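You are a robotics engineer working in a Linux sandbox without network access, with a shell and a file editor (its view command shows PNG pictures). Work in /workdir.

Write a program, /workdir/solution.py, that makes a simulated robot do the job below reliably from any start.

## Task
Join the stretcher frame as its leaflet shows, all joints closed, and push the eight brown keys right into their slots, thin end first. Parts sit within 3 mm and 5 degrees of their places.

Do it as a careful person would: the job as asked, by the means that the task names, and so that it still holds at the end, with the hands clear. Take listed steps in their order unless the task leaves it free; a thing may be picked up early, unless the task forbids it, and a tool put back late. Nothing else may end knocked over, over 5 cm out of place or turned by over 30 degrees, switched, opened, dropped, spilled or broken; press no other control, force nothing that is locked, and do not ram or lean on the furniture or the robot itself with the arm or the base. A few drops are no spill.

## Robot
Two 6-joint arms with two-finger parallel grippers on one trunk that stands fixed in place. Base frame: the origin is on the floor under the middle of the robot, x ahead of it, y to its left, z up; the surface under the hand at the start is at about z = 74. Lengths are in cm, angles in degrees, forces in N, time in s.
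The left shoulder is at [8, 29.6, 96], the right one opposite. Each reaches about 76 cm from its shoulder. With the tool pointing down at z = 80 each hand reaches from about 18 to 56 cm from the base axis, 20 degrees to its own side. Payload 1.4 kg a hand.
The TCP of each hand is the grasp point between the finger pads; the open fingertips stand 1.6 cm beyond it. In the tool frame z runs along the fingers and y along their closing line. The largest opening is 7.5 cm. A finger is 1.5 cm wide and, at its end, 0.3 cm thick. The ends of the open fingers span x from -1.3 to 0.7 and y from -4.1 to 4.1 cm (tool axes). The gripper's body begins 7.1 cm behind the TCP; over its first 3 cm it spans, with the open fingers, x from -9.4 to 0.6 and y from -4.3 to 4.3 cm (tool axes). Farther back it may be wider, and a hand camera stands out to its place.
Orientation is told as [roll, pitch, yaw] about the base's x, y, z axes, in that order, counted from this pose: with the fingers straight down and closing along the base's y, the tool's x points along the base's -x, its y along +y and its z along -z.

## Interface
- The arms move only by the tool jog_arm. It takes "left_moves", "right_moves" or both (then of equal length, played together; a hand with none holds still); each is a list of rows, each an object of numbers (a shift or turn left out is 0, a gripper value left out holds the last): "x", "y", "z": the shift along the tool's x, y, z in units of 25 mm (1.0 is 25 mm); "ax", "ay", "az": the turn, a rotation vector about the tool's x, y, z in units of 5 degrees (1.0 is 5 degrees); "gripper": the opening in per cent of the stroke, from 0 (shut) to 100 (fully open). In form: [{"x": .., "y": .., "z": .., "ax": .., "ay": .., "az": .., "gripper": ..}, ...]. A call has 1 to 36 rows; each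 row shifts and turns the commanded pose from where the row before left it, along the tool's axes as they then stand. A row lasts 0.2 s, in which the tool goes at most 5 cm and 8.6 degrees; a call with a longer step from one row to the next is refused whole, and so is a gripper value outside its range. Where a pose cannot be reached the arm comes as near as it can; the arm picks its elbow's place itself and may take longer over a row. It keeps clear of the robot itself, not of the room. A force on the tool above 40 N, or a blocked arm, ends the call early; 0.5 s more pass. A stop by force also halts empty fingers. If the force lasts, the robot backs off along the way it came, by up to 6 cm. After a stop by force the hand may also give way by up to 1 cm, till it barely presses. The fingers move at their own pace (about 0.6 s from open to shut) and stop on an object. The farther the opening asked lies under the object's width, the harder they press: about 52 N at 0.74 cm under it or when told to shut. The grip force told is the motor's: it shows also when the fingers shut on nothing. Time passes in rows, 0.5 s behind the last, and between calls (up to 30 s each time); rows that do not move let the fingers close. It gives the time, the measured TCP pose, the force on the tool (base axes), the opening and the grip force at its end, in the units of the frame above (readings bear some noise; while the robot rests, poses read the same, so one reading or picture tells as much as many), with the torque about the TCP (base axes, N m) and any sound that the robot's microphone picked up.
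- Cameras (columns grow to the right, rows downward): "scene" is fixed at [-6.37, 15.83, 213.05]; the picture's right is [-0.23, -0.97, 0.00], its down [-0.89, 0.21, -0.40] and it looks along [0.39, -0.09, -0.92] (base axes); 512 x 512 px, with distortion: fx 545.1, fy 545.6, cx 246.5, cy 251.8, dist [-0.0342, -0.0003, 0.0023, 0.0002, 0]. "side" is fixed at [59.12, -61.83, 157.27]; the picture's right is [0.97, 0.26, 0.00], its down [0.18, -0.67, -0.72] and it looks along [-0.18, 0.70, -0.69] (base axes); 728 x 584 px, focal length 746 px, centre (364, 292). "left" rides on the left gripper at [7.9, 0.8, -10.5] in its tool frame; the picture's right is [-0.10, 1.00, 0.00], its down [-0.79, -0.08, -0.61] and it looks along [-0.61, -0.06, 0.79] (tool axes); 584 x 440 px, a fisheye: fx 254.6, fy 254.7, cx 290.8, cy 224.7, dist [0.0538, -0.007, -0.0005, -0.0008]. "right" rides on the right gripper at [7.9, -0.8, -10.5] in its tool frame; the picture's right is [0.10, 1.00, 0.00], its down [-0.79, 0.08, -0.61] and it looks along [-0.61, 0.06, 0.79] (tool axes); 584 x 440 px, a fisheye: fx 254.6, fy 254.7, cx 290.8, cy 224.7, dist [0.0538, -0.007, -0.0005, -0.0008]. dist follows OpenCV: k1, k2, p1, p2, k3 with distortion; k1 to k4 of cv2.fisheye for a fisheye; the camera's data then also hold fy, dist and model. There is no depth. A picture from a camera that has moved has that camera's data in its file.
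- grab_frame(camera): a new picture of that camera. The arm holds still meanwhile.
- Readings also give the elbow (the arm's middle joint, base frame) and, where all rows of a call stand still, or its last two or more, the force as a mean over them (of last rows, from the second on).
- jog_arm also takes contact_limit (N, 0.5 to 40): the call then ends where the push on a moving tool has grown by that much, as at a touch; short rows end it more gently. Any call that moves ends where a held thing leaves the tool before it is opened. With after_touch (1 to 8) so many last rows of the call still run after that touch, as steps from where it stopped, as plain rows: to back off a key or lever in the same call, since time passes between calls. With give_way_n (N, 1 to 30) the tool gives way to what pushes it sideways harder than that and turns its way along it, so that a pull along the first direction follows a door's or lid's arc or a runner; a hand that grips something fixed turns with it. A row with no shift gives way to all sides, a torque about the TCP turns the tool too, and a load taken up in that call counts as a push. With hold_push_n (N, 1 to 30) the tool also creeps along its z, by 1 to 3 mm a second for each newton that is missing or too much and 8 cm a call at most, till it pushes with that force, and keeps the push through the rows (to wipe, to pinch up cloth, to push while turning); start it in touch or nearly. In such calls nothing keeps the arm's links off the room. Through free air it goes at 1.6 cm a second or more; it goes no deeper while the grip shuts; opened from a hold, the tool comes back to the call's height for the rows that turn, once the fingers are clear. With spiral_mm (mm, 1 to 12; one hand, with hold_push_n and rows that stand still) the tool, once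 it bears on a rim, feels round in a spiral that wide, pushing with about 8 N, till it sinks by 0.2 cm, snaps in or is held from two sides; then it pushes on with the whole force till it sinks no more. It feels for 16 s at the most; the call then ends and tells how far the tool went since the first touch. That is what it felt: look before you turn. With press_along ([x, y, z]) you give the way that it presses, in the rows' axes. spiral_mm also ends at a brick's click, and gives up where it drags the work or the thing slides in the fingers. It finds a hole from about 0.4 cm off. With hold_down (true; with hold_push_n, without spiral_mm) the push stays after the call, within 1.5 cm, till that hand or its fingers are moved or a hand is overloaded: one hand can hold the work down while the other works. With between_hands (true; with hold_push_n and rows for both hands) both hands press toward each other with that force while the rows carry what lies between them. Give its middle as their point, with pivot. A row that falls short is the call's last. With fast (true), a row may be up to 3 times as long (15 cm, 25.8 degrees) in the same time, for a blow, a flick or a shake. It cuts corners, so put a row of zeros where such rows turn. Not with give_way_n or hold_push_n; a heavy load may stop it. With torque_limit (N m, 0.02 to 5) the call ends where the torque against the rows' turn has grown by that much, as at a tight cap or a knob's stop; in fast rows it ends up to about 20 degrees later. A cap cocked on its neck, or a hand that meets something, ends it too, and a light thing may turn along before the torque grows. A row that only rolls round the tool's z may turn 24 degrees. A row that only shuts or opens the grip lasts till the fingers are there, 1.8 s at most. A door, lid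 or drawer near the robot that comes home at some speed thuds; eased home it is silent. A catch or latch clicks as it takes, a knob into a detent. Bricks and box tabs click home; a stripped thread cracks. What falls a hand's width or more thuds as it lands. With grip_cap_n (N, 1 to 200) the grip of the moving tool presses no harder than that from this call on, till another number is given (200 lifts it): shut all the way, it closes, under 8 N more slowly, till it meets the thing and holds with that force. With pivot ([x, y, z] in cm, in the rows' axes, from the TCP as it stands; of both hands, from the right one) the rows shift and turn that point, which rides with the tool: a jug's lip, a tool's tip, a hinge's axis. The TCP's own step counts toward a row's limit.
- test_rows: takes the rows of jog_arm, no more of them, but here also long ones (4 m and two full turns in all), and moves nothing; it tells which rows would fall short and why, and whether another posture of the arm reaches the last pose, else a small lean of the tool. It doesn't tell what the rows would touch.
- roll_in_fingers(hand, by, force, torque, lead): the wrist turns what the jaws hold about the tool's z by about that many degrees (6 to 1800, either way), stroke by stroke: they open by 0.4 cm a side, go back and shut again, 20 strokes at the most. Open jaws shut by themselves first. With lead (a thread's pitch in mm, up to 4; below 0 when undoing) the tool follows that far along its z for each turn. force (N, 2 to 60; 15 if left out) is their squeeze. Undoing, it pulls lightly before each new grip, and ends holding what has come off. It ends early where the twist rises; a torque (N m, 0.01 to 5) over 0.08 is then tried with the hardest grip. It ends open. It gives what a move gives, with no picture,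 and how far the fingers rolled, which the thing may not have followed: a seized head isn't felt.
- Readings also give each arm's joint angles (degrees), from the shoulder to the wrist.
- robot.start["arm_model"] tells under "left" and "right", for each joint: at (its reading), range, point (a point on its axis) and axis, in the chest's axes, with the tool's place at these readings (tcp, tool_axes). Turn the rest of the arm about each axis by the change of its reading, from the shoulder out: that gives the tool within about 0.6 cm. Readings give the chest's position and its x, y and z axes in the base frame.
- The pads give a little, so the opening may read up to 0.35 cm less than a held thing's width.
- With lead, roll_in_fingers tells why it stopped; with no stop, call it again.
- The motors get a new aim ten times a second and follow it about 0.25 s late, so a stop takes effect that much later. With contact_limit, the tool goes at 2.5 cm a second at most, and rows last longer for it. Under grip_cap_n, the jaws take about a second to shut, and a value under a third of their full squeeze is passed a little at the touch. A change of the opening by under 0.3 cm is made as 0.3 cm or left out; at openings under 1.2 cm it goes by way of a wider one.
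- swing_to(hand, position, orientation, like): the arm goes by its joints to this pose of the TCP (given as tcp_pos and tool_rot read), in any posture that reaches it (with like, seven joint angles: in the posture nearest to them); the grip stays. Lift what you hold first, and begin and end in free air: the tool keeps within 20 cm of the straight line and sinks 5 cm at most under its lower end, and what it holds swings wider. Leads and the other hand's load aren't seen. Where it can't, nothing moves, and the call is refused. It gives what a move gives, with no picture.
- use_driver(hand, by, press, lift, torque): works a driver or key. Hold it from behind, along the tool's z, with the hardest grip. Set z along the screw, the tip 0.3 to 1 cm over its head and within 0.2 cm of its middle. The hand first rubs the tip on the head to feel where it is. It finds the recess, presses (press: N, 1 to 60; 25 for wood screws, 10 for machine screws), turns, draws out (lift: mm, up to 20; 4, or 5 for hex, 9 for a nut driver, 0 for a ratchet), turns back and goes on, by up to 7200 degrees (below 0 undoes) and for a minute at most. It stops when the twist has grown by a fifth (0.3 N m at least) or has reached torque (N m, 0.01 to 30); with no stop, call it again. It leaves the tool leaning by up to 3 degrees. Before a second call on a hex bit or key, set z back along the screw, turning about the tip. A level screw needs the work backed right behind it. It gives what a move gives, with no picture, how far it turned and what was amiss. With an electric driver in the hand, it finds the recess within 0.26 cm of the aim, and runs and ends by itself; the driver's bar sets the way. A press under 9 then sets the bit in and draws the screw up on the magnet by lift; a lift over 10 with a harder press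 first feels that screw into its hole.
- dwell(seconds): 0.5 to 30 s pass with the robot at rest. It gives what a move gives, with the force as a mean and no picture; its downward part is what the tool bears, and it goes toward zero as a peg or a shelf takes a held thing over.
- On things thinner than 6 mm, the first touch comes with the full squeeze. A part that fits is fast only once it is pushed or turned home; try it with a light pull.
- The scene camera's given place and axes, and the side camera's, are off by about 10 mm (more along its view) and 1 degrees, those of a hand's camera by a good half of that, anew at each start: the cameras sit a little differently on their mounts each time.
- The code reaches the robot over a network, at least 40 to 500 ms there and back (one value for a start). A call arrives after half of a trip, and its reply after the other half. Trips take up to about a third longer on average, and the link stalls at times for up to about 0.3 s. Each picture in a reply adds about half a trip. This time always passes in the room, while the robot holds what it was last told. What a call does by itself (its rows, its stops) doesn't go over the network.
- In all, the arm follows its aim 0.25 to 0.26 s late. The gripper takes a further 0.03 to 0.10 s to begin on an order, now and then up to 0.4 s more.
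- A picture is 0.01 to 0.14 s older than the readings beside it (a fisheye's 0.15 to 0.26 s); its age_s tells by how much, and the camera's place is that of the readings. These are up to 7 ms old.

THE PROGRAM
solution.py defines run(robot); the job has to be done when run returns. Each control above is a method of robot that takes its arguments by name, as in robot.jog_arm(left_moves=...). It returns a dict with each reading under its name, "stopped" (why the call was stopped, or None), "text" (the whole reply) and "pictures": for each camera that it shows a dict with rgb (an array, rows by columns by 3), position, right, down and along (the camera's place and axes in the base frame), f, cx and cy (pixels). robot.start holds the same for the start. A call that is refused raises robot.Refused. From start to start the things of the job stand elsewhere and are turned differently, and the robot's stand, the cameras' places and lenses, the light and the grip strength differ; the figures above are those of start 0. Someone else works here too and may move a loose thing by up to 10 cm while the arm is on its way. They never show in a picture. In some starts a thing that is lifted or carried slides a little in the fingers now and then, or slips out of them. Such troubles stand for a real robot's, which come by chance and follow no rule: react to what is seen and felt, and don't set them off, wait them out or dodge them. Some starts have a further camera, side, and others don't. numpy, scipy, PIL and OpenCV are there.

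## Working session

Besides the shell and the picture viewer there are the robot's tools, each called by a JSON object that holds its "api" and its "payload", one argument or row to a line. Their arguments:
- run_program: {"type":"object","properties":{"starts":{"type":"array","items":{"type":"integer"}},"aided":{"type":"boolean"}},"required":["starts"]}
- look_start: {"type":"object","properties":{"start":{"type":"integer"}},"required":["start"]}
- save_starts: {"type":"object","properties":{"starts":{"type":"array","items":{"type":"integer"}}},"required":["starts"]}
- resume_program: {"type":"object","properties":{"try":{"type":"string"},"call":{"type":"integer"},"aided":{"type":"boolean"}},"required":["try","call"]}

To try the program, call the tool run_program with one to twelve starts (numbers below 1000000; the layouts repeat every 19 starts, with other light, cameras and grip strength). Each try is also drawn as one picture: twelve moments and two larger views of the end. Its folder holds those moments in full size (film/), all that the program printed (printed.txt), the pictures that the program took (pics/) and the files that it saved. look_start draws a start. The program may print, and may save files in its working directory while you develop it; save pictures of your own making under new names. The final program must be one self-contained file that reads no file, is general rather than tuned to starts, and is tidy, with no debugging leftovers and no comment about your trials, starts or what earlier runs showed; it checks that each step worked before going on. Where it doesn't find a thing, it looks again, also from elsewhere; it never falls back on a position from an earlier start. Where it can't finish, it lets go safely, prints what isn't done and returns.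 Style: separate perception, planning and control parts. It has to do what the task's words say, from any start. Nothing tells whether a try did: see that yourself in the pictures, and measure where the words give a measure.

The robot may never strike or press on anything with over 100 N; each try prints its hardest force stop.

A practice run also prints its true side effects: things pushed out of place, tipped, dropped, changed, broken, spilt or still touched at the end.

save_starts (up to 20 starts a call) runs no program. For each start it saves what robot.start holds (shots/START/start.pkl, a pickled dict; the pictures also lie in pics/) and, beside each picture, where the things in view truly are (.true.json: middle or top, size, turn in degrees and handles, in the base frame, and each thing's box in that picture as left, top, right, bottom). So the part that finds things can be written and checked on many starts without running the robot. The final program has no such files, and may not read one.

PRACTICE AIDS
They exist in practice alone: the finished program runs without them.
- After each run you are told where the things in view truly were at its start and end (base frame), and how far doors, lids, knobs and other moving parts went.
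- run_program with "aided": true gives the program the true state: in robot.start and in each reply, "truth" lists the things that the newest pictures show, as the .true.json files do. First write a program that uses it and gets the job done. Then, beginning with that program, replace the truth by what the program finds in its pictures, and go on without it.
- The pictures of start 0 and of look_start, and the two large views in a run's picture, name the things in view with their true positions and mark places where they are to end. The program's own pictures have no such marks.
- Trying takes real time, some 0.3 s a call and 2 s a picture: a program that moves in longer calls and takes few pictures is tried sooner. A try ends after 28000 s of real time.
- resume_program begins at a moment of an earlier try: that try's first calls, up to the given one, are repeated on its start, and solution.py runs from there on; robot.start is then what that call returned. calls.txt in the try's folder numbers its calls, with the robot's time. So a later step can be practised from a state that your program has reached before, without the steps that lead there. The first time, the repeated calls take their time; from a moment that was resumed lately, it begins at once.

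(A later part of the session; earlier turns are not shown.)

```bash
cd /workdir && cat src/10_geometry.py src/15_kinematics.py src/20_shapes.py
```

```text
"""Join a stretcher frame and key its corners with two arms.

Lengths are in cm, angles in degrees, forces in N. Poses are 4 x 4 matrices in the base frame.
The file has five parts: geometry, perception, arm control, planning and the job itself.
"""
import functools
import itertools

import cv2
import numpy as np
from scipy.spatial.transform import Rotation

# ======================================================================================
# Geometry
# ======================================================================================

TABLE_Z = 74.0
UP = np.array([0.0, 0.0, 1.0])
TOOL_DOWN = np.diag([-1.0, 1.0, -1.0])


def rot(vector):
    """Rotation matrix of a rotation vector in degrees."""
    return cv2.Rodrigues(np.radians(np.asarray(vector, float)))[0]


def rot_vector(matrix):
    return Rotation.from_matrix(matrix).as_rotvec(degrees=True)


def pose(position=(0, 0, 0), matrix=None):
    out = np.eye(4)
    out[:3, 3] = position
    if matrix is not None:
        out[:3, :3] = matrix
    return out


def flat(x, y, z, yaw=0.0):
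    """Level pose at a point, turned about the vertical."""
    return pose((x, y, z), rot((0, 0, yaw)))


def inverse(p):
    return pose(-p[:3, :3].T @ p[:3, 3], p[:3, :3].T)


def apply(p, points):
    return np.asarray(points, float) @ p[:3, :3].T + p[:3, 3]


def shifted(p, offset):
    return pose(p[:3, 3] + offset, p[:3, :3])


def nudged(p, step):
    """The pose shifted by step[:3] and turned about its own origin by step[3:]."""
    return pose(p[:3, 3] + step[:3], rot(step[3:]) @ p[:3, :3])


def difference(a, b):
    """The step that nudges b onto a."""
    return np.r_[a[:3, 3] - b[:3, 3], rot_vector(a[:3, :3] @ b[:3, :3].T)]


def yaw_of(p):
    return np.degrees(np.arctan2(p[1, 0], p[0, 0]))


def wrap(angle, period=360.0):
    return (angle + period / 2) % period - period / 2


def unit(v):
    return v / (np.linalg.norm(v, axis=-1, keepdims=True) + 1e-12)


def norm(v):
    return float(np.linalg.norm(v))


def spread_of(*deviations):
    return np.diag(np.square(deviations, dtype=float))


def lever(offset):
    """How a step of one frame moves a frame that is fixed to it at this offset."""
    out = np.eye(6)
    out[:3, 3:] = np.radians(np.cross(np.eye(3), offset).T)
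    return out


def both(matrix):
    """A rotation acting on the shift and on the turn of a step."""
    return np.kron(np.eye(2), matrix)


def angle_about(axis, a, b):
    """The signed angle from a to b about an axis."""
    return np.degrees(np.arctan2(axis @ np.cross(a, b), a @ b - (a @ axis) * (b @ axis)))


class Kinematics:
    """One arm's six joints, from the model that the robot gives."""

    def __init__(self, model, chest):
        used = [i for i, axis in enumerate(model["axis"]) if np.any(axis)]
        self.used = used
        self.at, self.range = np.array(model["at"])[used], np.array(model["range"])[used]
        self.axes = unit(np.array(model["axis"])[used]) @ chest[:3, :3].T
        self.points = apply(chest, np.array(model["point"])[used])
        tool_axes = Rotation.from_matrix(np.array(model["tool_axes"]).T).as_matrix()
        self.tool = chest @ pose(model["tcp"], tool_axes)
        self.base = self.points[0]
        roll = self.axes[5]
        wrist = self.points[5] + roll * ((self.points[4] - self.points[5]) @ roll)
        self.wrist_in_tool = apply(inverse(self.tool), wrist)
        self.roll_in_tool = self.tool[:3, :3].T @ roll
        self.radial = unit(np.cross(self.axes[1], UP))
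        self.chain = [self.in_plane(p) for p in (*self.points[1:4], wrist)]

    def in_plane(self, point):
        return complex((point - self.base) @ self.radial, point[2])

    def forward(self, joints):
        """The tool's pose, and each joint's axis and a point on it."""
        whole, axes, points = np.eye(4), [], []
        for axis, point, turn in zip(self.axes, self.points, joints - self.at):
            axes.append(whole[:3, :3] @ axis)
            points.append(apply(whole, point))
            matrix = rot(axis * turn)
            whole = whole @ pose(point - matrix @ point, matrix)
        return whole @ self.tool, np.array(axes), np.array(points)

    def solve(self, tool):
        """The joint angles for a pose, or None if it is too far away."""
        offset = apply(tool, self.wrist_in_tool) - self.base
        swing = angle_about(self.axes[0], self.radial, offset)
        back = rot(-swing * self.axes[0])
        matrix = back @ tool[:3, :3]
        roll = matrix @ self.roll_in_tool
        pitch = angle_about(self.axes[1], self.axes[5], roll)
        shoulder, elbow, hinge, wrist = self.chain
        reach = self.in_plane(back @ offset + self.base) + (hinge - wrist) * np.exp(-1j * np.radians(pitch)) - shoulder
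        upper, fore = abs(elbow - shoulder), abs(hinge - elbow)
        cosine = (abs(reach) ** 2 + upper ** 2 - fore ** 2) / (2 * upper * abs(reach))
        if abs(cosine) >= 1:
            return None
        upper_arm = upper * np.exp(1j * (np.angle(reach) + np.arccos(cosine)))
        first = -np.degrees(np.angle(upper_arm / (elbow - shoulder)))
        second = -np.degrees(np.angle((reach - upper_arm) / (hinge - elbow)))
        matrix = rot(-pitch * self.axes[1]) @ matrix
        lean = angle_about(self.axes[4], self.axes[5], matrix @ self.roll_in_tool)
        twist = angle_about(self.axes[5], self.tool[:3, 0], (rot(-lean * self.axes[4]) @ matrix)[:, 0])
        return wrap(self.at + (swing, first, wrap(second - first), wrap(pitch - second), lean, twist))

    def margin(self, joints):
        """Degrees left to the nearest joint limit; the elbow counts as at its limit well before it is straight."""
        if joints is None:
            return -90.0
        room = np.minimum(joints - self.range[:, 0], self.range[:, 1] - joints)
        return float(min(room.min(), (joints[2] - 22.0) / 2))


# ======================================================================================
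# Perception: shapes of the parts
# ======================================================================================

BENCH, WOOD, WOOD_SIDE, BROWN, HOLE, FINGER, UNKNOWN = range(7)

BAR_HEIGHT, BAR_WIDTH, BRACE_WIDTH = 3.4, 3.2, 2.6
LONG_HALF, SHORT_HALF, TENON_LENGTH = 20.0, 6.8, 2.2
TENON_WIDTH, TENON_HEIGHT, CHAMFER = 2.2, 1.0, 0.2
CORNER_AT = LONG_HALF - BAR_WIDTH / 2
LONG_SLOT_AT, SHORT_SLOT_AT = 13.2, 3.2
MORTISE_DARK, SLOT_DARK = (2.28, 1.0), (1.54, 0.53)      # the part of each opening that looks dark
KEY_HALF, KEY_THICK, KEY_HEAD, KEY_TIP, KEY_BEVEL = 2.49, 0.5, 1.82, 1.14, 0.14
RACK_HALF, RACK_PLATE, RACK_TOP = (11.0, 7.5), 0.4, 1.62
RAIL_AT, RAIL_WIDTH, RAIL_HALF = 4.0, 2.52, 10.5
BAR_Z = TABLE_Z + BAR_HEIGHT / 2
# Sections of a finger: tool z, from x, to x, inner and outer face counted from the pad.
FINGER_SECTIONS = ((-5.2, -6.55, 0.82, 0.37, 2.32), (-1.12, -2.8, 0.75, 0.05, 0.72),
                   (1.6, -0.52, 0.7, 0.0, 0.28))

BLOCK_FACES = ((0, 1, 3, 2), (4, 5, 7, 6), (0, 1, 5, 4), (2, 3, 7, 6), (0, 2, 6, 4), (1, 3, 7, 5))
BLOCK_EDGES = [(tuple(sorted(set(f) & set(g))), (i, j))
               for (i, f), (j, g) in itertools.combinations(enumerate(BLOCK_FACES), 2)
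               if len(set(f) & set(g)) == 2]


def loft(sections):
    """Convex blocks between rectangles (x, y0, y1, z0, z1) that follow each other along x."""
    rings = [[(x, y, z) for y in (y0, y1) for z in (z0, z1)] for x, y0, y1, z0, z1 in sections]
    return [np.array(a + b, float) for a, b in zip(rings, rings[1:])]


def box(x0, x1, y0, y1, z0, z1):
    return loft([(x0, y0, y1, z0, z1), (x1, y0, y1, z0, z1)])


def taper(sections):
    """Like loft, for centred rectangles (x, width, height)."""
    return loft([(x, -w / 2, w / 2, -h / 2, h / 2) for x, w, h in sections])


class Shape:
    """Convex blocks with a material each, and points along their edges."""

    def __init__(self, groups, spacing=0.2):
        self.corners = np.array([b for blocks, _ in groups for b in blocks])
        self.material = np.array([m for blocks, m in groups for _ in blocks])
        quads = self.corners[:, np.array(BLOCK_FACES)]
        normal = unit(np.cross(quads[:, :, 2] - quads[:, :, 0], quads[:, :, 3] - quads[:, :, 1]))
        outward = quads.mean(2) - self.corners.mean(1)[:, None]
        self.normal = normal * np.sign((normal * outward).sum(-1, keepdims=True))
        self.offset = (self.normal * quads.mean(2)).sum(-1)
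        rows = []
        for block, corners in enumerate(self.corners):
            for (a, b), faces in BLOCK_EDGES:
                length = norm(corners[b] - corners[a])
                count = int(round(length / spacing))
                rows += [(block, a, b, *faces, k, (k + 0.5) / count) for k in range(count)]
        rows = np.array(rows)
        block, a, b, face_a, face_b, self.rank = rows[:, :6].astype(int).T
        self.source = (block, a, b, rows[:, 6:])
        start, end = self.corners[block, a], self.corners[block, b]
        self.points = start + rows[:, 6:] * (end - start)
        self.tangents = unit(end - start)
        self.sides = np.stack([self.normal[block, face_a], self.normal[block, face_b]], 1)
        self.spacing = spacing


def hole(at, size):
    """A dark opening in a bar's inner face; its lower lip is lit."""
    width, height = size
    return box(at - width / 2, at + width / 2, BAR_WIDTH / 2 - 0.02, BAR_WIDTH / 2 + 0.003,
               0.055 - height / 2, 0.055 + height / 2)


def long_shape():
    """x runs along the bar, y out of the face with the mortises, z up."""
    holes = hole(0, MORTISE_DARK)
    for s in (-1, 1):
        holes += hole(s * CORNER_AT, MORTISE_DARK) + hole(s * LONG_SLOT_AT, SLOT_DARK)
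    body = taper([(-LONG_HALF, BAR_WIDTH, BAR_HEIGHT), (LONG_HALF, BAR_WIDTH, BAR_HEIGHT)])
    return Shape([(body, WOOD), (holes, HOLE)])


def short_shape(width, slots):
    """x runs along the bar, y out of the face with the key slots, z up."""
    blocks = taper([(-SHORT_HALF, width, BAR_HEIGHT), (SHORT_HALF, width, BAR_HEIGHT)])
    w, h, end = TENON_WIDTH, TENON_HEIGHT, SHORT_HALF + TENON_LENGTH
    holes = []
    for s in (-1, 1):
        blocks += taper([(s * SHORT_HALF, w, h), (s * (end - CHAMFER), w, h),
                         (s * end, w - 2 * CHAMFER, h - 2 * CHAMFER)])
        if slots:
            holes += hole(s * SHORT_SLOT_AT, SLOT_DARK)
    return Shape([(blocks, WOOD), (holes, HOLE)])


def key_shape():
    """x points to the thin end, z up."""
    return Shape([(taper([(-KEY_HALF, KEY_HEAD, KEY_THICK), (KEY_HALF - KEY_BEVEL, KEY_TIP, KEY_THICK),
                          (KEY_HALF, KEY_TIP - 2.4 * KEY_BEVEL, KEY_THICK - 2 * KEY_BEVEL)]), BROWN)], 0.1)


def rack_shape():
    """x runs along the rails; the origin lies on the bench."""
    blocks = box(-RACK_HALF[0], RACK_HALF[0], -RACK_HALF[1], RACK_HALF[1], 0, RACK_PLATE)
    for y in (-RAIL_AT, RAIL_AT):
        blocks += box(-RAIL_HALF, RAIL_HALF, y - RAIL_WIDTH / 2, y + RAIL_WIDTH / 2, RACK_PLATE, RACK_TOP)
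    return Shape([(blocks, WOOD)])


@functools.cache
def gripper_shape(opening, margin=0.0):
    """The fingers and the gripper's body in the tool frame."""
    fingers = []
    for s in (-1, 1):
        rings = [(z + margin, x0 - margin, x1 + margin, s * (opening / 2 + inner - margin),
                  s * (opening / 2 + outer + margin)) for z, x0, x1, inner, outer in FINGER_SECTIONS]
        fingers += [b[:, [1, 2, 0]] for b in loft(rings)]
    base = FINGER_SECTIONS[0][0] + 0.3
    reach = max(opening / 2 + 3.0, 5.2)
    roots = [box(-9.4, 1.0, *sorted((s * (opening / 2 - 0.1), s * (opening / 2 + 3.0))), -7.0, base)[0]
             for s in (-1, 1)]
    body = box(-9.4, 1.2, -reach, reach, -20.0, -5.9)
    return Shape([(fingers, FINGER), (roots + body, UNKNOWN)], 0.1)
```

```bash
cd /workdir && cat src/30_edges.py
```

```text
# ======================================================================================
# Perception: fitting shapes to the edges in a picture
# ======================================================================================

# How bright and how red each material looks, on a rough scale.
LOOK_BRIGHT = np.array([0.0, 0.5, -0.4, -0.7, -1.6, -1.6, 0.0])
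LOOK_RED = np.array([-1.0, 0.4, 0.3, 1.0, 0.5, 0.0, 0.0])
GAMMA = 1.4        # brings pixel values near to the scale on which the lens blurs


class Body:
    """A shape at a pose."""

    def __init__(self, shape, where, rides=False, traced=True):
        self.shape, self.pose = shape, where
        self.rides = rides          # the pose is told in the camera's frame
        self.traced = traced        # False: it only hides other things
        self.shown = self.matched = 0

    @property
    def share(self):
        """How much of its outline was found in the last picture."""
        return self.matched / max(self.shown, 1)


class View:
    """One picture with its lens and the pose that the camera is believed to have."""

    def __init__(self, picture, where=None):
        self.rgb = np.asarray(picture["rgb"], np.float32)
        self.focal = np.array([picture["f"], picture.get("fy", picture["f"])], float)
        self.centre = np.array([picture["cx"], picture["cy"]], float)
        self.dist = np.array(picture.get("dist", np.zeros(5)), float)
        self.fisheye = picture.get("model") == "fisheye"
        axes = np.stack([picture["right"], picture["down"], picture["along"]], 1)
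        self.told = pose(picture["position"], Rotation.from_matrix(axes).as_matrix())
        self.pose = self.told if where is None else where
        lit = cv2.blur(self.rgb.max(2), (5, 5)) > 9
        self.usable = cv2.erode(cv2.morphologyEx(lit.astype(np.uint8), cv2.MORPH_CLOSE, np.ones((15, 15))),
                                np.ones((13, 13)), borderValue=0) > 0

    def pixels(self, local):
        """Picture points of points in the camera's frame."""
        x, y, z = np.moveaxis(local, -1, 0)
        k = self.dist
        if self.fisheye:
            r = np.hypot(x, y) + 1e-9
            t = np.minimum(np.arctan2(r, z), 1.7)
            t2 = t * t
            scale = t * (1 + t2 * (k[0] + t2 * (k[1] + t2 * (k[2] + t2 * k[3])))) / r
            u, v = x * scale, y * scale
        else:
            z = np.maximum(z, 1e-3)
            x, y = np.clip(x / z, -1.2, 1.2), np.clip(y / z, -1.2, 1.2)
            r2 = x * x + y * y
            scale = 1 + r2 * (k[0] + r2 * (k[1] + r2 * k[4]))
            u = x * scale + 2 * k[2] * x * y + k[3] * (r2 + 2 * x * x)
            v = y * scale + 2 * k[3] * x * y + k[2] * (r2 + 2 * y * y)
        return np.stack([u, v], -1) * self.focal + self.centre

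    def project(self, points):
        return self.pixels(apply(inverse(self.pose), points))

    def inside(self, pixels):
        rows, columns = self.usable.shape
        u = np.clip(np.rint(pixels[..., 0]).astype(int), 0, columns - 1)
        v = np.clip(np.rint(pixels[..., 1]).astype(int), 0, rows - 1)
        return self.usable[v, u]

    def local(self, body):
        return body.pose if body.rides else inverse(self.pose) @ body.pose


def sample(image, pixels):
    """Values of an image at an array of picture points."""
    grid = pixels.reshape(pixels.shape[0], -1, 2).astype(np.float32)
    values = cv2.remap(image, grid, None, cv2.INTER_LINEAR, borderMode=cv2.BORDER_REPLICATE)
    return values.reshape(pixels.shape[:-1] + image.shape[2:])


def cast(view, bodies, rays):
    """For unit rays in the camera's frame: the distance, body and look of what each one meets."""
    distance = np.full(len(rays), np.inf)
    owner = np.full(len(rays), -1)
    look = np.full(len(rays), BENCH)
    up = view.pose[2, :3]
    for index, body in enumerate(bodies):
        shape, place = body.shape, view.local(body)
        corners = apply(place, shape.corners.reshape(-1, 3))
        middle = corners.mean(0)
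        radius = np.linalg.norm(corners - middle, axis=1).max()
        near = np.flatnonzero(np.linalg.norm(np.cross(rays, middle), axis=1) < radius)
        if not len(near):
            continue
        normal = shape.normal @ place[:3, :3].T
        slope = np.einsum("bfk,nk->nbf", normal, rays[near])
        reach = (shape.offset + normal @ place[:3, 3]) / np.where(np.abs(slope) < 1e-9, 1e-9, slope)
        entries = np.where(slope < 0, reach, -np.inf)
        enter, leave = entries.max(2), np.where(slope < 0, np.inf, reach).min(2)
        enter = np.where((enter < leave) & (enter > 0), enter, np.inf)
        block = enter.argmin(1)
        rows = np.arange(len(near))
        first = enter[rows, block]
        material = shape.material[block]
        upright = normal[block, entries[rows, block].argmax(1)] @ up < 0.5
        material = np.where((material == WOOD) & upright, WOOD_SIDE, material)
        closer = first < distance[near]
        hit = near[closer]
        distance[hit], owner[hit], look[hit] = first[closer], index, material[closer]
    return distance, owner, look


class Outline:
    """The points on edges of the bodies that should show in a view, with the looks on both sides."""

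    def __init__(self, view, bodies, pitch=4.0):
        found = []
        for index, body in enumerate(bodies):
            if not body.traced:
                continue
            shape, place = body.shape, view.local(body)
            points = apply(place, shape.points)
            tangents = shape.tangents @ place[:3, :3].T
            facing = (np.einsum("nsk,nk->ns", shape.sides @ place[:3, :3].T, points) < 0).any(1)
            pixels = view.pixels(points)
            along = view.pixels(points + shape.spacing * tangents) - pixels
            every = 2 ** np.clip(np.rint(np.log2(pitch / (np.linalg.norm(along, axis=1) + 1e-6))), 0, 6)
            keep = np.flatnonzero(facing & view.inside(pixels) & ((shape.rank + every // 2) % every == 0))
            found.append((np.full(len(keep), index), keep, points[keep], tangents[keep], along[keep]))
        body, number, points, tangents, along = (np.concatenate(column) for column in zip(*found))
        depth = np.linalg.norm(points, axis=1)
        across = unit(np.cross(points, tangents)) * (depth / view.focal[0])[:, None]
        normals = unit(along[:, ::-1] * (1, -1))
        normals *= np.sign(((view.pixels(points + across) - view.pixels(points)) * normals).sum(1))[:, None]
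        offsets = np.array([-0.3, 0.3, -2.0, 2.0])[:, None, None]
        distance, owner, look = (a.reshape(4, -1) for a in
                                 cast(view, bodies, unit(points + offsets * across).reshape(-1, 3)))
        own = ((owner[:2] == body) & (np.abs(distance[:2] - depth) < 0.02 * depth)).any(0)
        covered = (distance[:2] < 0.98 * depth).any(0) | ((distance[2:] < 0.98 * depth) & (owner[2:] != body)).any(0)
        bright = LOOK_BRIGHT[look[1]] - LOOK_BRIGHT[look[0]]
        red = LOOK_RED[look[1]] - LOOK_RED[look[0]]
        on_bench = (look[:2] == BENCH).any(0) & ~(look[:2] == FINGER).any(0)
        keep = own & ~covered & (look[0] != look[1]) & ~(look == UNKNOWN).any(0)
        self.body, self.number, self.normals = body[keep], number[keep], normals[keep]
        self.looks = look[:2, keep]
        self.clean = (look[:2] == look[2:]).all(0)[keep]
        self.signature = unit(np.stack([np.where(on_bench, 0.25, 1.0) * bright, red], 1))[keep]

    def points(self, view, bodies):
        """The outline in the camera's frame, at the present poses."""
        out = np.zeros((len(self.body), 3))
        for index in np.unique(self.body):
            mine = self.body == index
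            out[mine] = apply(view.local(bodies[index]), bodies[index].shape.points[self.number[mine]])
        return out


def trace(view, outline, pixels, reach):
    """Looks along each normal for the expected step in colour; gives its offset and whether it is there."""
    offsets = np.arange(-reach - 3.0, reach + 3.01, 0.5)
    along = outline.normals[:, ::-1] * (1, -1)
    grid = (pixels[:, None, None] + offsets[None, :, None, None] * outline.normals[:, None, None]
            + np.array([-1.5, -0.5, 0.5, 1.5])[None, None, :, None] * along[:, None, None])
    colour = sample(view.rgb, grid).mean(2)
    logs = np.log(colour + 10)
    bright, red = logs[..., :2].mean(2), 3.5 * (logs[..., 0] - logs[..., 1])
    signal = outline.signature[:, :1] * bright + outline.signature[:, 1:] * red
    step = (signal[:, 6:] + signal[:, 5:-1] - signal[:, 1:-5] - signal[:, :-6])[:, 3:-3] / 2
    middle = offsets[6:-6]
    peak = np.ones_like(step, bool)
    peak[:, 1:] &= step[:, 1:] >= step[:, :-1]
    peak[:, :-1] &= step[:, :-1] >= step[:, 1:]
    merit = np.sqrt(np.maximum(step, 0)) * peak * (1 - 0.5 * (middle / reach) ** 2)
    best = merit.argmax(1)
    rows = np.arange(len(best))
    found = (step[rows, best] > 0.13) & (best > 0) & (best < len(middle) - 1)
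    window = colour[rows[:, None], best[:, None] + 6 + np.arange(-4, 5)] ** GAMMA
    mix = np.stack([window[..., :2].mean(2), 3.0 * (window[..., 0] - window[..., 1])], 2)
    rise = np.einsum("nsk,nk->ns", np.diff(mix, axis=1), mix[:, -1] - mix[:, 0])
    rise = np.maximum(rise - 0.3 * rise.max(1, keepdims=True), 0)
    fine = rise @ (0.5 * np.arange(-3.5, 4)) / (rise.sum(1) + 1e-9)
    return middle[best] + fine, found


def fit(view, bodies, free=(), covariance=None, reaches=(8, 5, 3, 2), start=None):
    """Moves the free things (the view or bodies) until the outlines lie on the picture's edges.

    covariance tells how far they may stray from start, their poses as first believed. Each body is
    told how many of its outline points should show and how many matched. Gives the new covariance
    and the outline.
    """
    start = start or [thing.pose.copy() for thing in free]
    prior = np.linalg.inv(covariance) if free else np.zeros((0, 0))
    normal = prior
    for reach in reaches:
        outline = Outline(view, bodies, 4.0 if reach < 5 else 7.0)
        if len(outline.body) < 4:
            error, found = np.zeros(len(outline.body)), np.zeros(len(outline.body), bool)
            break
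        points = outline.points(view, bodies)
        pixels = view.pixels(points)
        offset, found = trace(view, outline, pixels, reach)
        target = pixels + offset[:, None] * outline.normals
        riding = np.array([body.rides for body in bodies])[outline.body]
        for scale in (0.6 * reach, 0.35 * reach, 0.2 * reach):
            error = ((target - pixels) * outline.normals).sum(1)
            if not free:
                break
            slope = np.stack([((view.pixels(points + 0.01 * e) - pixels) * outline.normals).sum(1) * 100
                              for e in np.eye(3)], 1)
            jacobian = np.zeros((len(points), len(prior)))
            for k, thing in enumerate(free):
                if thing is view:
                    mine, origin, sign, axes = ~riding, 0.0, -1, view.pose[:3, :3]
                else:
                    mine, origin, sign = outline.body == bodies.index(thing), view.local(thing)[:3, 3], 1
                    axes = np.eye(3) if thing.rides else view.pose[:3, :3]
                jacobian[mine, 6 * k:6 * k + 3] = sign * slope[mine] @ axes.T
                jacobian[mine, 6 * k + 3:6 * k + 6] = sign * np.radians(
                    np.cross(points[mine] - origin, slope[mine]) @ axes.T)
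            weight = found * np.where(outline.clean, 1.0, 0.4) / (1 + (error / max(scale, 0.5)) ** 2) ** 2
            weight /= max(0.8, 0.3 * reach) ** 2
            drift = np.concatenate([difference(thing.pose, p) for thing, p in zip(free, start)])
            normal = prior + jacobian.T @ (weight[:, None] * jacobian)
            step = np.linalg.solve(normal, jacobian.T @ (weight * error) - prior @ drift)
            for k, thing in enumerate(free):
                thing.pose = nudged(thing.pose, step[6 * k:6 * k + 6])
            points = outline.points(view, bodies)
            pixels = view.pixels(points)
        outline.target, outline.found = target, found
    good = found & (np.abs(error) < 1.0)
    for index, body in enumerate(bodies):
        body.shown, body.matched = int((outline.body == index).sum()), int(good[outline.body == index].sum())
    outline.error, outline.good = error, good
    return np.linalg.inv(normal), outline


def ramp(values, low, high):
    return np.clip((values - low) / (high - low), 0, 1)


class Colours:
    """Maps of how much each pixel looks like bench, pale wood or a brown key, judged against the bench's hue."""

    def __init__(self, view):
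        smooth = cv2.GaussianBlur(view.rgb, (0, 0), 0.8)
        logs = np.log(smooth + 5)
        red, yellow = logs[..., 0] - logs[..., 1], logs[..., 1] - logs[..., 2]
        green = (red < -0.03) & (yellow > 0) & (smooth[..., 1] > 70) & view.usable
        counts, edges = np.histogram(red[green], np.arange(-0.35, 0, 0.02))
        green &= np.abs(red - edges[counts.argmax()] - 0.01) < 0.04
        if not green.any():
            green = view.usable
        self.red, self.yellow = red - np.median(red[green]), yellow - np.median(yellow[green])
        self.bright = logs[..., 1] - np.median(logs[..., 1][green])
        lit = ramp(smooth.max(2), 25, 50) * view.usable
        self.bench = (lit * ramp(-np.abs(self.red + 0.02), -0.13, -0.07) * ramp(self.yellow, -0.12, -0.06)).astype(np.float32)
        self.wood = (lit * ramp(self.red, 0.05, 0.12) * ramp(self.yellow, -0.06, 0.02)).astype(np.float32)
        self.key = (lit * ramp(self.red - 0.6 * self.yellow, 0.22, 0.3) * ramp(-self.bright, 0.05, 0.25)).astype(np.float32)


def align(view, colours, bodies, group, spread, pivot):
    """Searches widely for the motion of a group of bodies that makes their outline part wood from bench.

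    The group is shifted, and turned about the pivot, within the spread. Gives the motion as a pose.
    """
    outline = Outline(view, bodies, 8.0)
    pairs = np.sort(outline.looks, axis=0)
    use = (pairs[0] == BENCH) & (pairs[1] <= BROWN) & np.array([b in group for b in bodies])[outline.body]
    if use.sum() < 12:
        return np.eye(4)
    points = apply(view.pose, outline.points(view, bodies)[use])
    inward = outline.normals[use] * np.where(outline.looks[0, use] == BENCH, 1, -1)[:, None]
    contrast = colours.wood - colours.bench
    random = np.random.default_rng(0)
    spread = np.maximum(spread, 1e-4)
    steps, width = np.zeros((1, 6)), spread.copy()
    for count, blur in ((1200, 7), (500, 6), (400, 5), (300, 4), (300, 3), (300, 2.5), (200, 2), (200, 2)):
        blur = blur if view.fisheye else max(blur / 2, 1.5)
        image = cv2.GaussianBlur(contrast, (0, 0), blur)
        drawn = steps[random.integers(len(steps), size=count)] + random.normal(size=(count, 6)) * width
        steps = np.vstack([steps, drawn])
        turns = Rotation.from_rotvec(-steps[:, 3:], degrees=True).as_matrix()
        pixels = view.project((points - pivot) @ turns + pivot + steps[:, None, :3])
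        score = (sample(image, pixels + blur * inward) - sample(image, pixels - blur * inward)).mean(1)
        steps = steps[np.argsort(0.003 * ((steps / spread) ** 2).sum(1) - score)[:12]]
        width = width * 0.6
    return pose(pivot + steps[0, :3], rot(steps[0, 3:])) @ pose(-pivot)
```

```bash
cd /workdir && cat src/40_world.py src/50_arm.py
```

```text
# ======================================================================================
# Perception: one Kalman filter over the arms' errors, the fixed camera and the parts
# ======================================================================================

HANDS = ("left", "right")
ON_BENCH = (0.0, 0.0, 0.003, 0.02, 0.02, 0.0)


class Thing(Body):
    """A part that the filter follows. While a hand holds it, grip is its pose in that tool's frame."""

    def __init__(self, kind, shape, where):
        super().__init__(shape, where)
        self.kind = kind
        self.holder = self.grip = self.state = None


class HandModel:
    """Where a tool truly is, as a linear function of unknown joint offsets, sag, play and mounting errors."""

    SPREAD = np.concatenate([[0.8, 0.8, 0.8, 1.6, 1.6, 1.6],      # joint offsets
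                             [0.05, 0.06, 0.3, 0.3],              # sag under gravity
                             [0.04] * 6,                          # play
                             [0.15, 0.15, 0.15, 0.3, 0.3, 0.3],   # tool
                             [1.0, 1.0, 0.3, 0.2, 0.2, 0.9],      # arm's base
                             [0.06, 0.06],                        # link lengths
                             [0.05, 0.05, 0.04, 0.1, 0.1, 0.1]])  # what changes from place to place

    def __init__(self, kinematics):
        self.kinematics = kinematics
        self.values = np.zeros(len(self.SPREAD))
        self.values[10:16] = -0.06
        self.play = np.zeros(6)
        self.joints = self.reading = self.state = None
        self.mount = None
        self.opening = 7.5

    def follow(self, joints):
        """Notes on which side of its play each joint lies."""
        if self.joints is not None:
            self.play = np.clip(self.play + (joints - self.joints) / 0.1, -1, 1)
        self.joints = joints

    def effects(self, reading, joints):
        _, axes, points = self.kinematics.forward(joints)
        tcp, matrix = reading[:3, 3], reading[:3, :3]
        turns = np.vstack([np.radians(np.cross(axes, tcp - points).T), axes.T])
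        loads = (((points[1] + points[2]) / 2, 1.3, 1), ((points[2] + points[3]) / 2, 1.0, 2),
                 (points[4], 0.6, 3), (apply(reading, (-4, 0, -10)), 1.0, 5))
        torque = [sum(mass * axes[j] @ np.cross(centre - points[j], -0.0981 * UP)
                      for centre, mass, last in loads if j <= last) for j in range(1, 5)]
        links = np.vstack([unit(np.diff(points[1:4], axis=0)).T, np.zeros((3, 2))])
        return np.hstack([turns, turns[:, 1:5] * torque, turns * self.play, both(matrix),
                          lever(tcp - points[0]), links, np.eye(6)])

    @property
    def tool(self):
        return nudged(self.reading, self.effects(self.reading, self.joints) @ self.values)

    def reading_for(self, tool):
        """The reading at which the tool will truly have this pose, and its joint angles (None: out of reach)."""
        reading, joints = tool, self.joints
        for _ in range(3):
            solved = self.kinematics.solve(reading)
            joints = joints if solved is None else solved
            reading = nudged(tool, -self.effects(reading, joints) @ self.values)
        return reading, self.kinematics.solve(reading)

    def bulk(self):
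        """Rough shapes of the whole arm, to know what it hides from other cameras."""
        _, _, points = self.kinematics.forward(self.joints)
        tool = self.tool
        bodies = [Body(gripper_shape(round(self.opening, 1), 0.3), tool, traced=False),
                  Body(WRIST_SHAPE, tool, traced=False)]
        for a, b in zip(points[1:3], points[2:4]):
            x = unit(b - a)
            y = unit(np.cross(UP, x))
            bodies.append(Body(LINK_SHAPE, pose((a + b) / 2, np.stack([x, y, np.cross(x, y)], 1)), traced=False))
        return bodies


WRIST_SHAPE = Shape([(box(-11, 2, -6, 6, -28, -12) + box(0, 10, -2.5, 2.5, -16, -8.5), UNKNOWN)], 5.0)
LINK_SHAPE = Shape([(box(-17, 17, -4.5, 4.5, -5, 5), UNKNOWN)], 5.0)


class World:
    """What is believed about the arms and the parts, with one joint covariance."""

    def __init__(self, start):
        self.covariance = np.zeros((0, 0))
        chest = pose(start["chest position"], Rotation.from_matrix(np.array(start["chest axes"]).T).as_matrix())
        self.hands = {name: HandModel(Kinematics(start["arm_model"][name], chest)) for name in HANDS}
        for hand in self.hands.values():
            hand.state = self.extend(spread_of(*hand.SPREAD))
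        self.scene_pose = View(start["pictures"]["scene"]).told
        self.scene_state = self.extend(spread_of(0.8, 0.8, 1.3, 0.7, 0.7, 0.7))
        self.things = []
        self.read(start)

    def extend(self, block):
        old, new = len(self.covariance), len(block)
        self.covariance = np.pad(self.covariance, (0, new))
        self.covariance[old:, old:] = block
        return slice(old, old + new)

    def add(self, thing, spread):
        thing.state = self.extend(spread_of(*spread))
        self.things.append(thing)
        return thing

    def read(self, readings):
        """Takes in the readings after a move."""
        for name, hand in self.hands.items():
            turn = Rotation.from_euler("xyz", readings[name + "_tool_rot"], degrees=True).as_matrix()
            reading = pose(readings[name + "_tcp_pos"], turn @ TOOL_DOWN)
            if hand.reading is not None:
                step = difference(reading, hand.reading)
                kept = np.exp(-norm(step[:3]) / 8 - norm(step[3:]) / 25)
                local = slice(hand.state.stop - 6, hand.state.stop)
                hand.values[-6:] *= kept
                self.covariance[local] *= kept
                self.covariance[:, local] *= kept
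                self.covariance[local, local] += (1 - kept ** 2) * spread_of(*hand.SPREAD[-6:])
            joints = hand.kinematics.solve(reading)
            if joints is None or hand.kinematics.margin(joints) < 0:
                joints = np.array(readings[name + "_joint angles"])[hand.kinematics.used]
            hand.reading, hand.opening = reading, readings[name + "_grip_width"]
            hand.follow(joints)
        self.carry()

    def carry(self):
        for thing in self.things:
            if thing.holder:
                thing.pose = thing.holder.tool @ thing.grip

    def through_hand(self, hand, point):
        """How the state moves a frame that rides on a tool."""
        rows = np.zeros((6, len(self.covariance)))
        rows[:, hand.state] = lever(point - hand.tool[:3, 3]) @ hand.effects(hand.reading, hand.joints)
        return rows

    def dependence(self, thing):
        """How the state moves a thing."""
        if thing.holder is None:
            return np.eye(len(self.covariance))[thing.state]
        rows = self.through_hand(thing.holder, thing.pose[:3, 3])
        rows[:, thing.state] = both(thing.holder.tool[:3, :3])
        return rows

    def deviation(self, thing):
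        rows = self.dependence(thing)
        return np.sqrt(np.diag(rows @ self.covariance @ rows.T))

    def restate(self, thing, rows):
        change = np.eye(len(self.covariance))
        change[thing.state] = rows
        self.covariance = change @ self.covariance @ change.T

    def attach(self, things, hand):
        for thing in things:
            rows = self.dependence(thing) - self.through_hand(hand, thing.pose[:3, 3])
            self.restate(thing, both(hand.tool[:3, :3].T) @ rows)
            thing.holder, thing.grip = hand, inverse(hand.tool) @ thing.pose

    def detach(self, things):
        for thing in things:
            if thing.holder:
                self.restate(thing, self.dependence(thing))
                thing.holder = thing.grip = None

    def loosen(self, things, spread, frame=None):
        """The things may have moved together by this spread, told in a frame (else about their middle)."""
        if frame is None:
            frame = pose(np.mean([t.pose[:3, 3] for t in things], 0))
        effect = np.zeros((len(self.covariance), 6))
        for thing in things:
            axes = thing.holder.tool[:3, :3].T if thing.holder else np.eye(3)
            effect[thing.state] = both(axes) @ lever(thing.pose[:3, 3] - frame[:3, 3]) @ both(frame[:3, :3])
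        self.covariance += effect @ spread_of(*spread) @ effect.T

    def put(self, thing, where, spread):
        """Forgets what was known of a loose thing's pose and takes this one."""
        self.covariance[thing.state] = self.covariance[:, thing.state] = 0
        self.covariance[thing.state, thing.state] = spread_of(*spread)
        thing.pose, thing.holder, thing.grip = where, None, None

    def correct(self, step):
        for hand in self.hands.values():
            hand.values += step[hand.state]
        self.scene_pose = nudged(self.scene_pose, step[self.scene_state])
        for thing in self.things:
            if thing.holder:
                thing.grip = nudged(thing.grip, step[thing.state])
            else:
                thing.pose = nudged(thing.pose, step[thing.state])
        self.carry()

    def measure(self, rows, surprise, spread):
        """Takes in a direct measurement: rows times the state's error is surprise."""
        gain = self.covariance @ rows.T @ np.linalg.inv(rows @ self.covariance @ rows.T + spread_of(*spread))
        self.covariance = self.covariance - gain @ rows @ self.covariance
        self.correct(gain @ surprise)

    def rest(self, things, height=BAR_Z):
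        """These things lie level at this height."""
        for thing in things:
            level = flat(*thing.pose[:2, 3], height, yaw_of(thing.pose))
            self.measure(self.dependence(thing)[2:5], difference(level, thing.pose)[2:5], (0.005, 0.05, 0.05))

    def calibrate_mount(self, name, picture):
        """Finds how the hand's camera sits on the tool from the outline of the fingers."""
        hand, view = self.hands[name], View(picture)
        fingers = Body(gripper_shape(round(hand.opening, 1)), inverse(view.told) @ hand.reading, rides=True)
        nominal = fingers.pose
        if hand.mount is not None:
            fingers.pose = inverse(hand.mount)
        fit(view, [fingers], [fingers], spread_of(0.5, 0.5, 0.7, 0.3, 0.3, 0.3),
            (25, 15, 8, 4, 2, 2) if hand.mount is None else (6, 4, 2, 2), [nominal])
        hand.mount = inverse(fingers.pose)
        return fingers.share

    def view_of(self, camera, picture):
        """The view, how the state moves its camera, and the bodies that only hide things from it."""
        covers = [b for name, hand in self.hands.items() if name != camera for b in hand.bulk()]
        if camera not in self.hands:
            return View(picture, self.scene_pose), np.eye(len(self.covariance))[self.scene_state], covers
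        hand = self.hands[camera]
        view = View(picture, hand.tool @ hand.mount)
        own = Body(gripper_shape(round(hand.opening, 1), 0.05), inverse(hand.mount), rides=True, traced=False)
        return view, self.through_hand(hand, view.pose[:3, 3]), covers + [own]

    def observe(self, camera, picture):
        """Takes in a picture. Gives the view and the things that should show in it but aren't where believed."""
        view, camera_rows, covers = self.view_of(camera, picture)
        believed = {thing: thing.pose for thing in [view] + self.things}
        colours = Colours(view)
        bodies = self.things + covers
        sway = np.sqrt(np.diag(camera_rows @ self.covariance @ camera_rows.T))
        if sway[3:].max() > 0.5 and self.things:
            pivot = self.hands[camera].tool[:3, 3] if view.fisheye else view.pose[:3, 3]
            loose = [thing for thing in self.things if not thing.holder]
            view.pose = inverse(align(view, colours, bodies, loose, 1.3 * sway, pivot)) @ view.pose
        aligned = view.pose
        counts = np.bincount(Outline(view, bodies).body, minlength=len(bodies))
        seen = [thing for thing, count in zip(self.things, counts) if count >= 6]
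        astray = []
        for thing in self.things:
            thing.traced = thing in seen
        while seen:
            free = [view] + seen
            rows = np.vstack([camera_rows] + [self.dependence(thing) for thing in seen])
            blur = 1.0 if view.fisheye else 4.0
            noise = np.concatenate([(0.01, 0.01, 0.01, 0.03, 0.03, 0.03)] +
                                   [blur * np.array((0.012, 0.012, 0.008, 0.08, 0.08, 0.08))] * len(seen))
            prior = rows @ self.covariance @ rows.T + spread_of(*noise)
            reaches = (12, 8, 5, 3, 2) if view.fisheye else (5, 3, 2, 2)
            after, view.outline = fit(view, bodies, free, prior, reaches, [believed[thing] for thing in free])
            step = np.concatenate([difference(thing.pose, believed[thing]) for thing in free])
            for thing in seen:
                thing.pose = believed[thing]
            poor = [thing for thing in seen if thing.share < 0.55 and thing.shown >= 6]
            if not poor:
                gain = self.covariance @ rows.T @ np.linalg.inv(prior)
                self.covariance = self.covariance - gain @ (prior - after) @ gain.T
                self.covariance = (self.covariance + self.covariance.T) / 2
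                self.correct(gain @ step)
                break
            tally = {thing: (thing.shown, thing.matched) for thing in poor}
            astray += tally.items()
            seen = [thing for thing in seen if thing not in poor]
            view.pose = aligned
            for thing in poor:
                thing.traced = False
        for thing in self.things:
            if thing not in seen:
                thing.shown = thing.matched = 0
            thing.traced = True
        for thing, counts in astray:
            thing.shown, thing.matched = counts
        view.colours, view.bodies = colours, bodies
        return view, [thing for thing, _ in astray]


# ======================================================================================
# Control
# ======================================================================================

FULL_OPENING = 7.5


class Arm:
    """Moves one tool to true poses; it keeps track of the pose that the motors are told to hold."""

    def __init__(self, robot, world, name):
        self.robot, self.world, self.name = robot, world, name
        self.model = world.hands[name]
        self.command = self.model.reading
        self.force = np.zeros(3)
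        self.stopped = None

    @property
    def tool(self):
        return self.model.tool

    @property
    def opening(self):
        return self.model.opening

    def send(self, rows, **options):
        """Plays rows; gives False if the arm stopped early or fell short."""
        for first in range(0, len(rows), 36):
            reply = self.robot.jog_arm(**{self.name + "_moves": rows[first:first + 36]}, **options)
            self.world.read(reply)
            self.force = np.array(reply[self.name + "_ft_force"])
            self.stopped = reply["stopped"] or next((key for key in reply if "out of reach" in key), None)
            if self.stopped:
                self.command = self.model.reading
                return False
        return True

    def play(self, commands, speed, turn, still=0, **options):
        """Takes the command smoothly through a list of poses, at most speed cm and turn degrees a row."""
        knots = [self.command] + commands
        steps = [difference(b, a) for a, b in zip(knots, knots[1:])]
        marks = np.cumsum([0] + [max(norm(s[:3]) / speed, norm(s[3:]) / turn, 1e-6) for s in steps])
        count = int(np.ceil(marks[-1] + min(marks[-1], 3.0)))
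        pace = np.minimum(np.minimum(np.arange(1, count + 1), np.arange(count, 0, -1)), 4.0)
        rows, last = [], self.command
        for mark in np.cumsum(pace) / pace.sum() * marks[-1]:
            k = min(np.searchsorted(marks, mark), len(steps)) - 1
            now = nudged(knots[k], steps[k] * (mark - marks[k]) / (marks[k + 1] - marks[k]))
            local = inverse(last) @ now
            values = np.r_[local[:3, 3] / 2.5, rot_vector(local[:3, :3]) / 5.0]
            rows.append(dict(zip(("x", "y", "z", "ax", "ay", "az"), map(float, values))))
            last = now
        self.command = commands[-1]
        return self.send(rows + [{"x": 0.0}] * still, **options)

    def move(self, *tools, speed=3.0, turn=7.0, **options):
        """Goes through true tool poses on straight lines."""
        return self.play([self.model.reading_for(tool)[0] for tool in tools], speed, turn, **options)

    def nudge(self, step, speed=1.0, **options):
        """Shifts and turns the command by a step in the base frame."""
        return self.play([nudged(self.command, np.r_[step, np.zeros(6 - len(step))])], speed, 3.0, **options)

    def settle(self, tool, shift=0.06, turn=0.3, tries=4):
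        """Works off what the joints' friction leaves between the tool and this pose."""
        for _ in range(tries):
            left = difference(tool, self.tool)
            if norm(left[:3]) < shift and norm(left[3:]) < turn:
                return True
            if not self.nudge(0.9 * left):
                return False
        return False

    def grip(self, opening, force=200.0):
        """Sets the opening; with opening 0 it squeezes with that force."""
        row = {"gripper": float(100 * np.clip(opening / FULL_OPENING, 0, 1))}
        self.send([row] + [{"x": 0.0}] * (5 if force < 200 else 1), grip_cap_n=float(force))
        return self.opening
```

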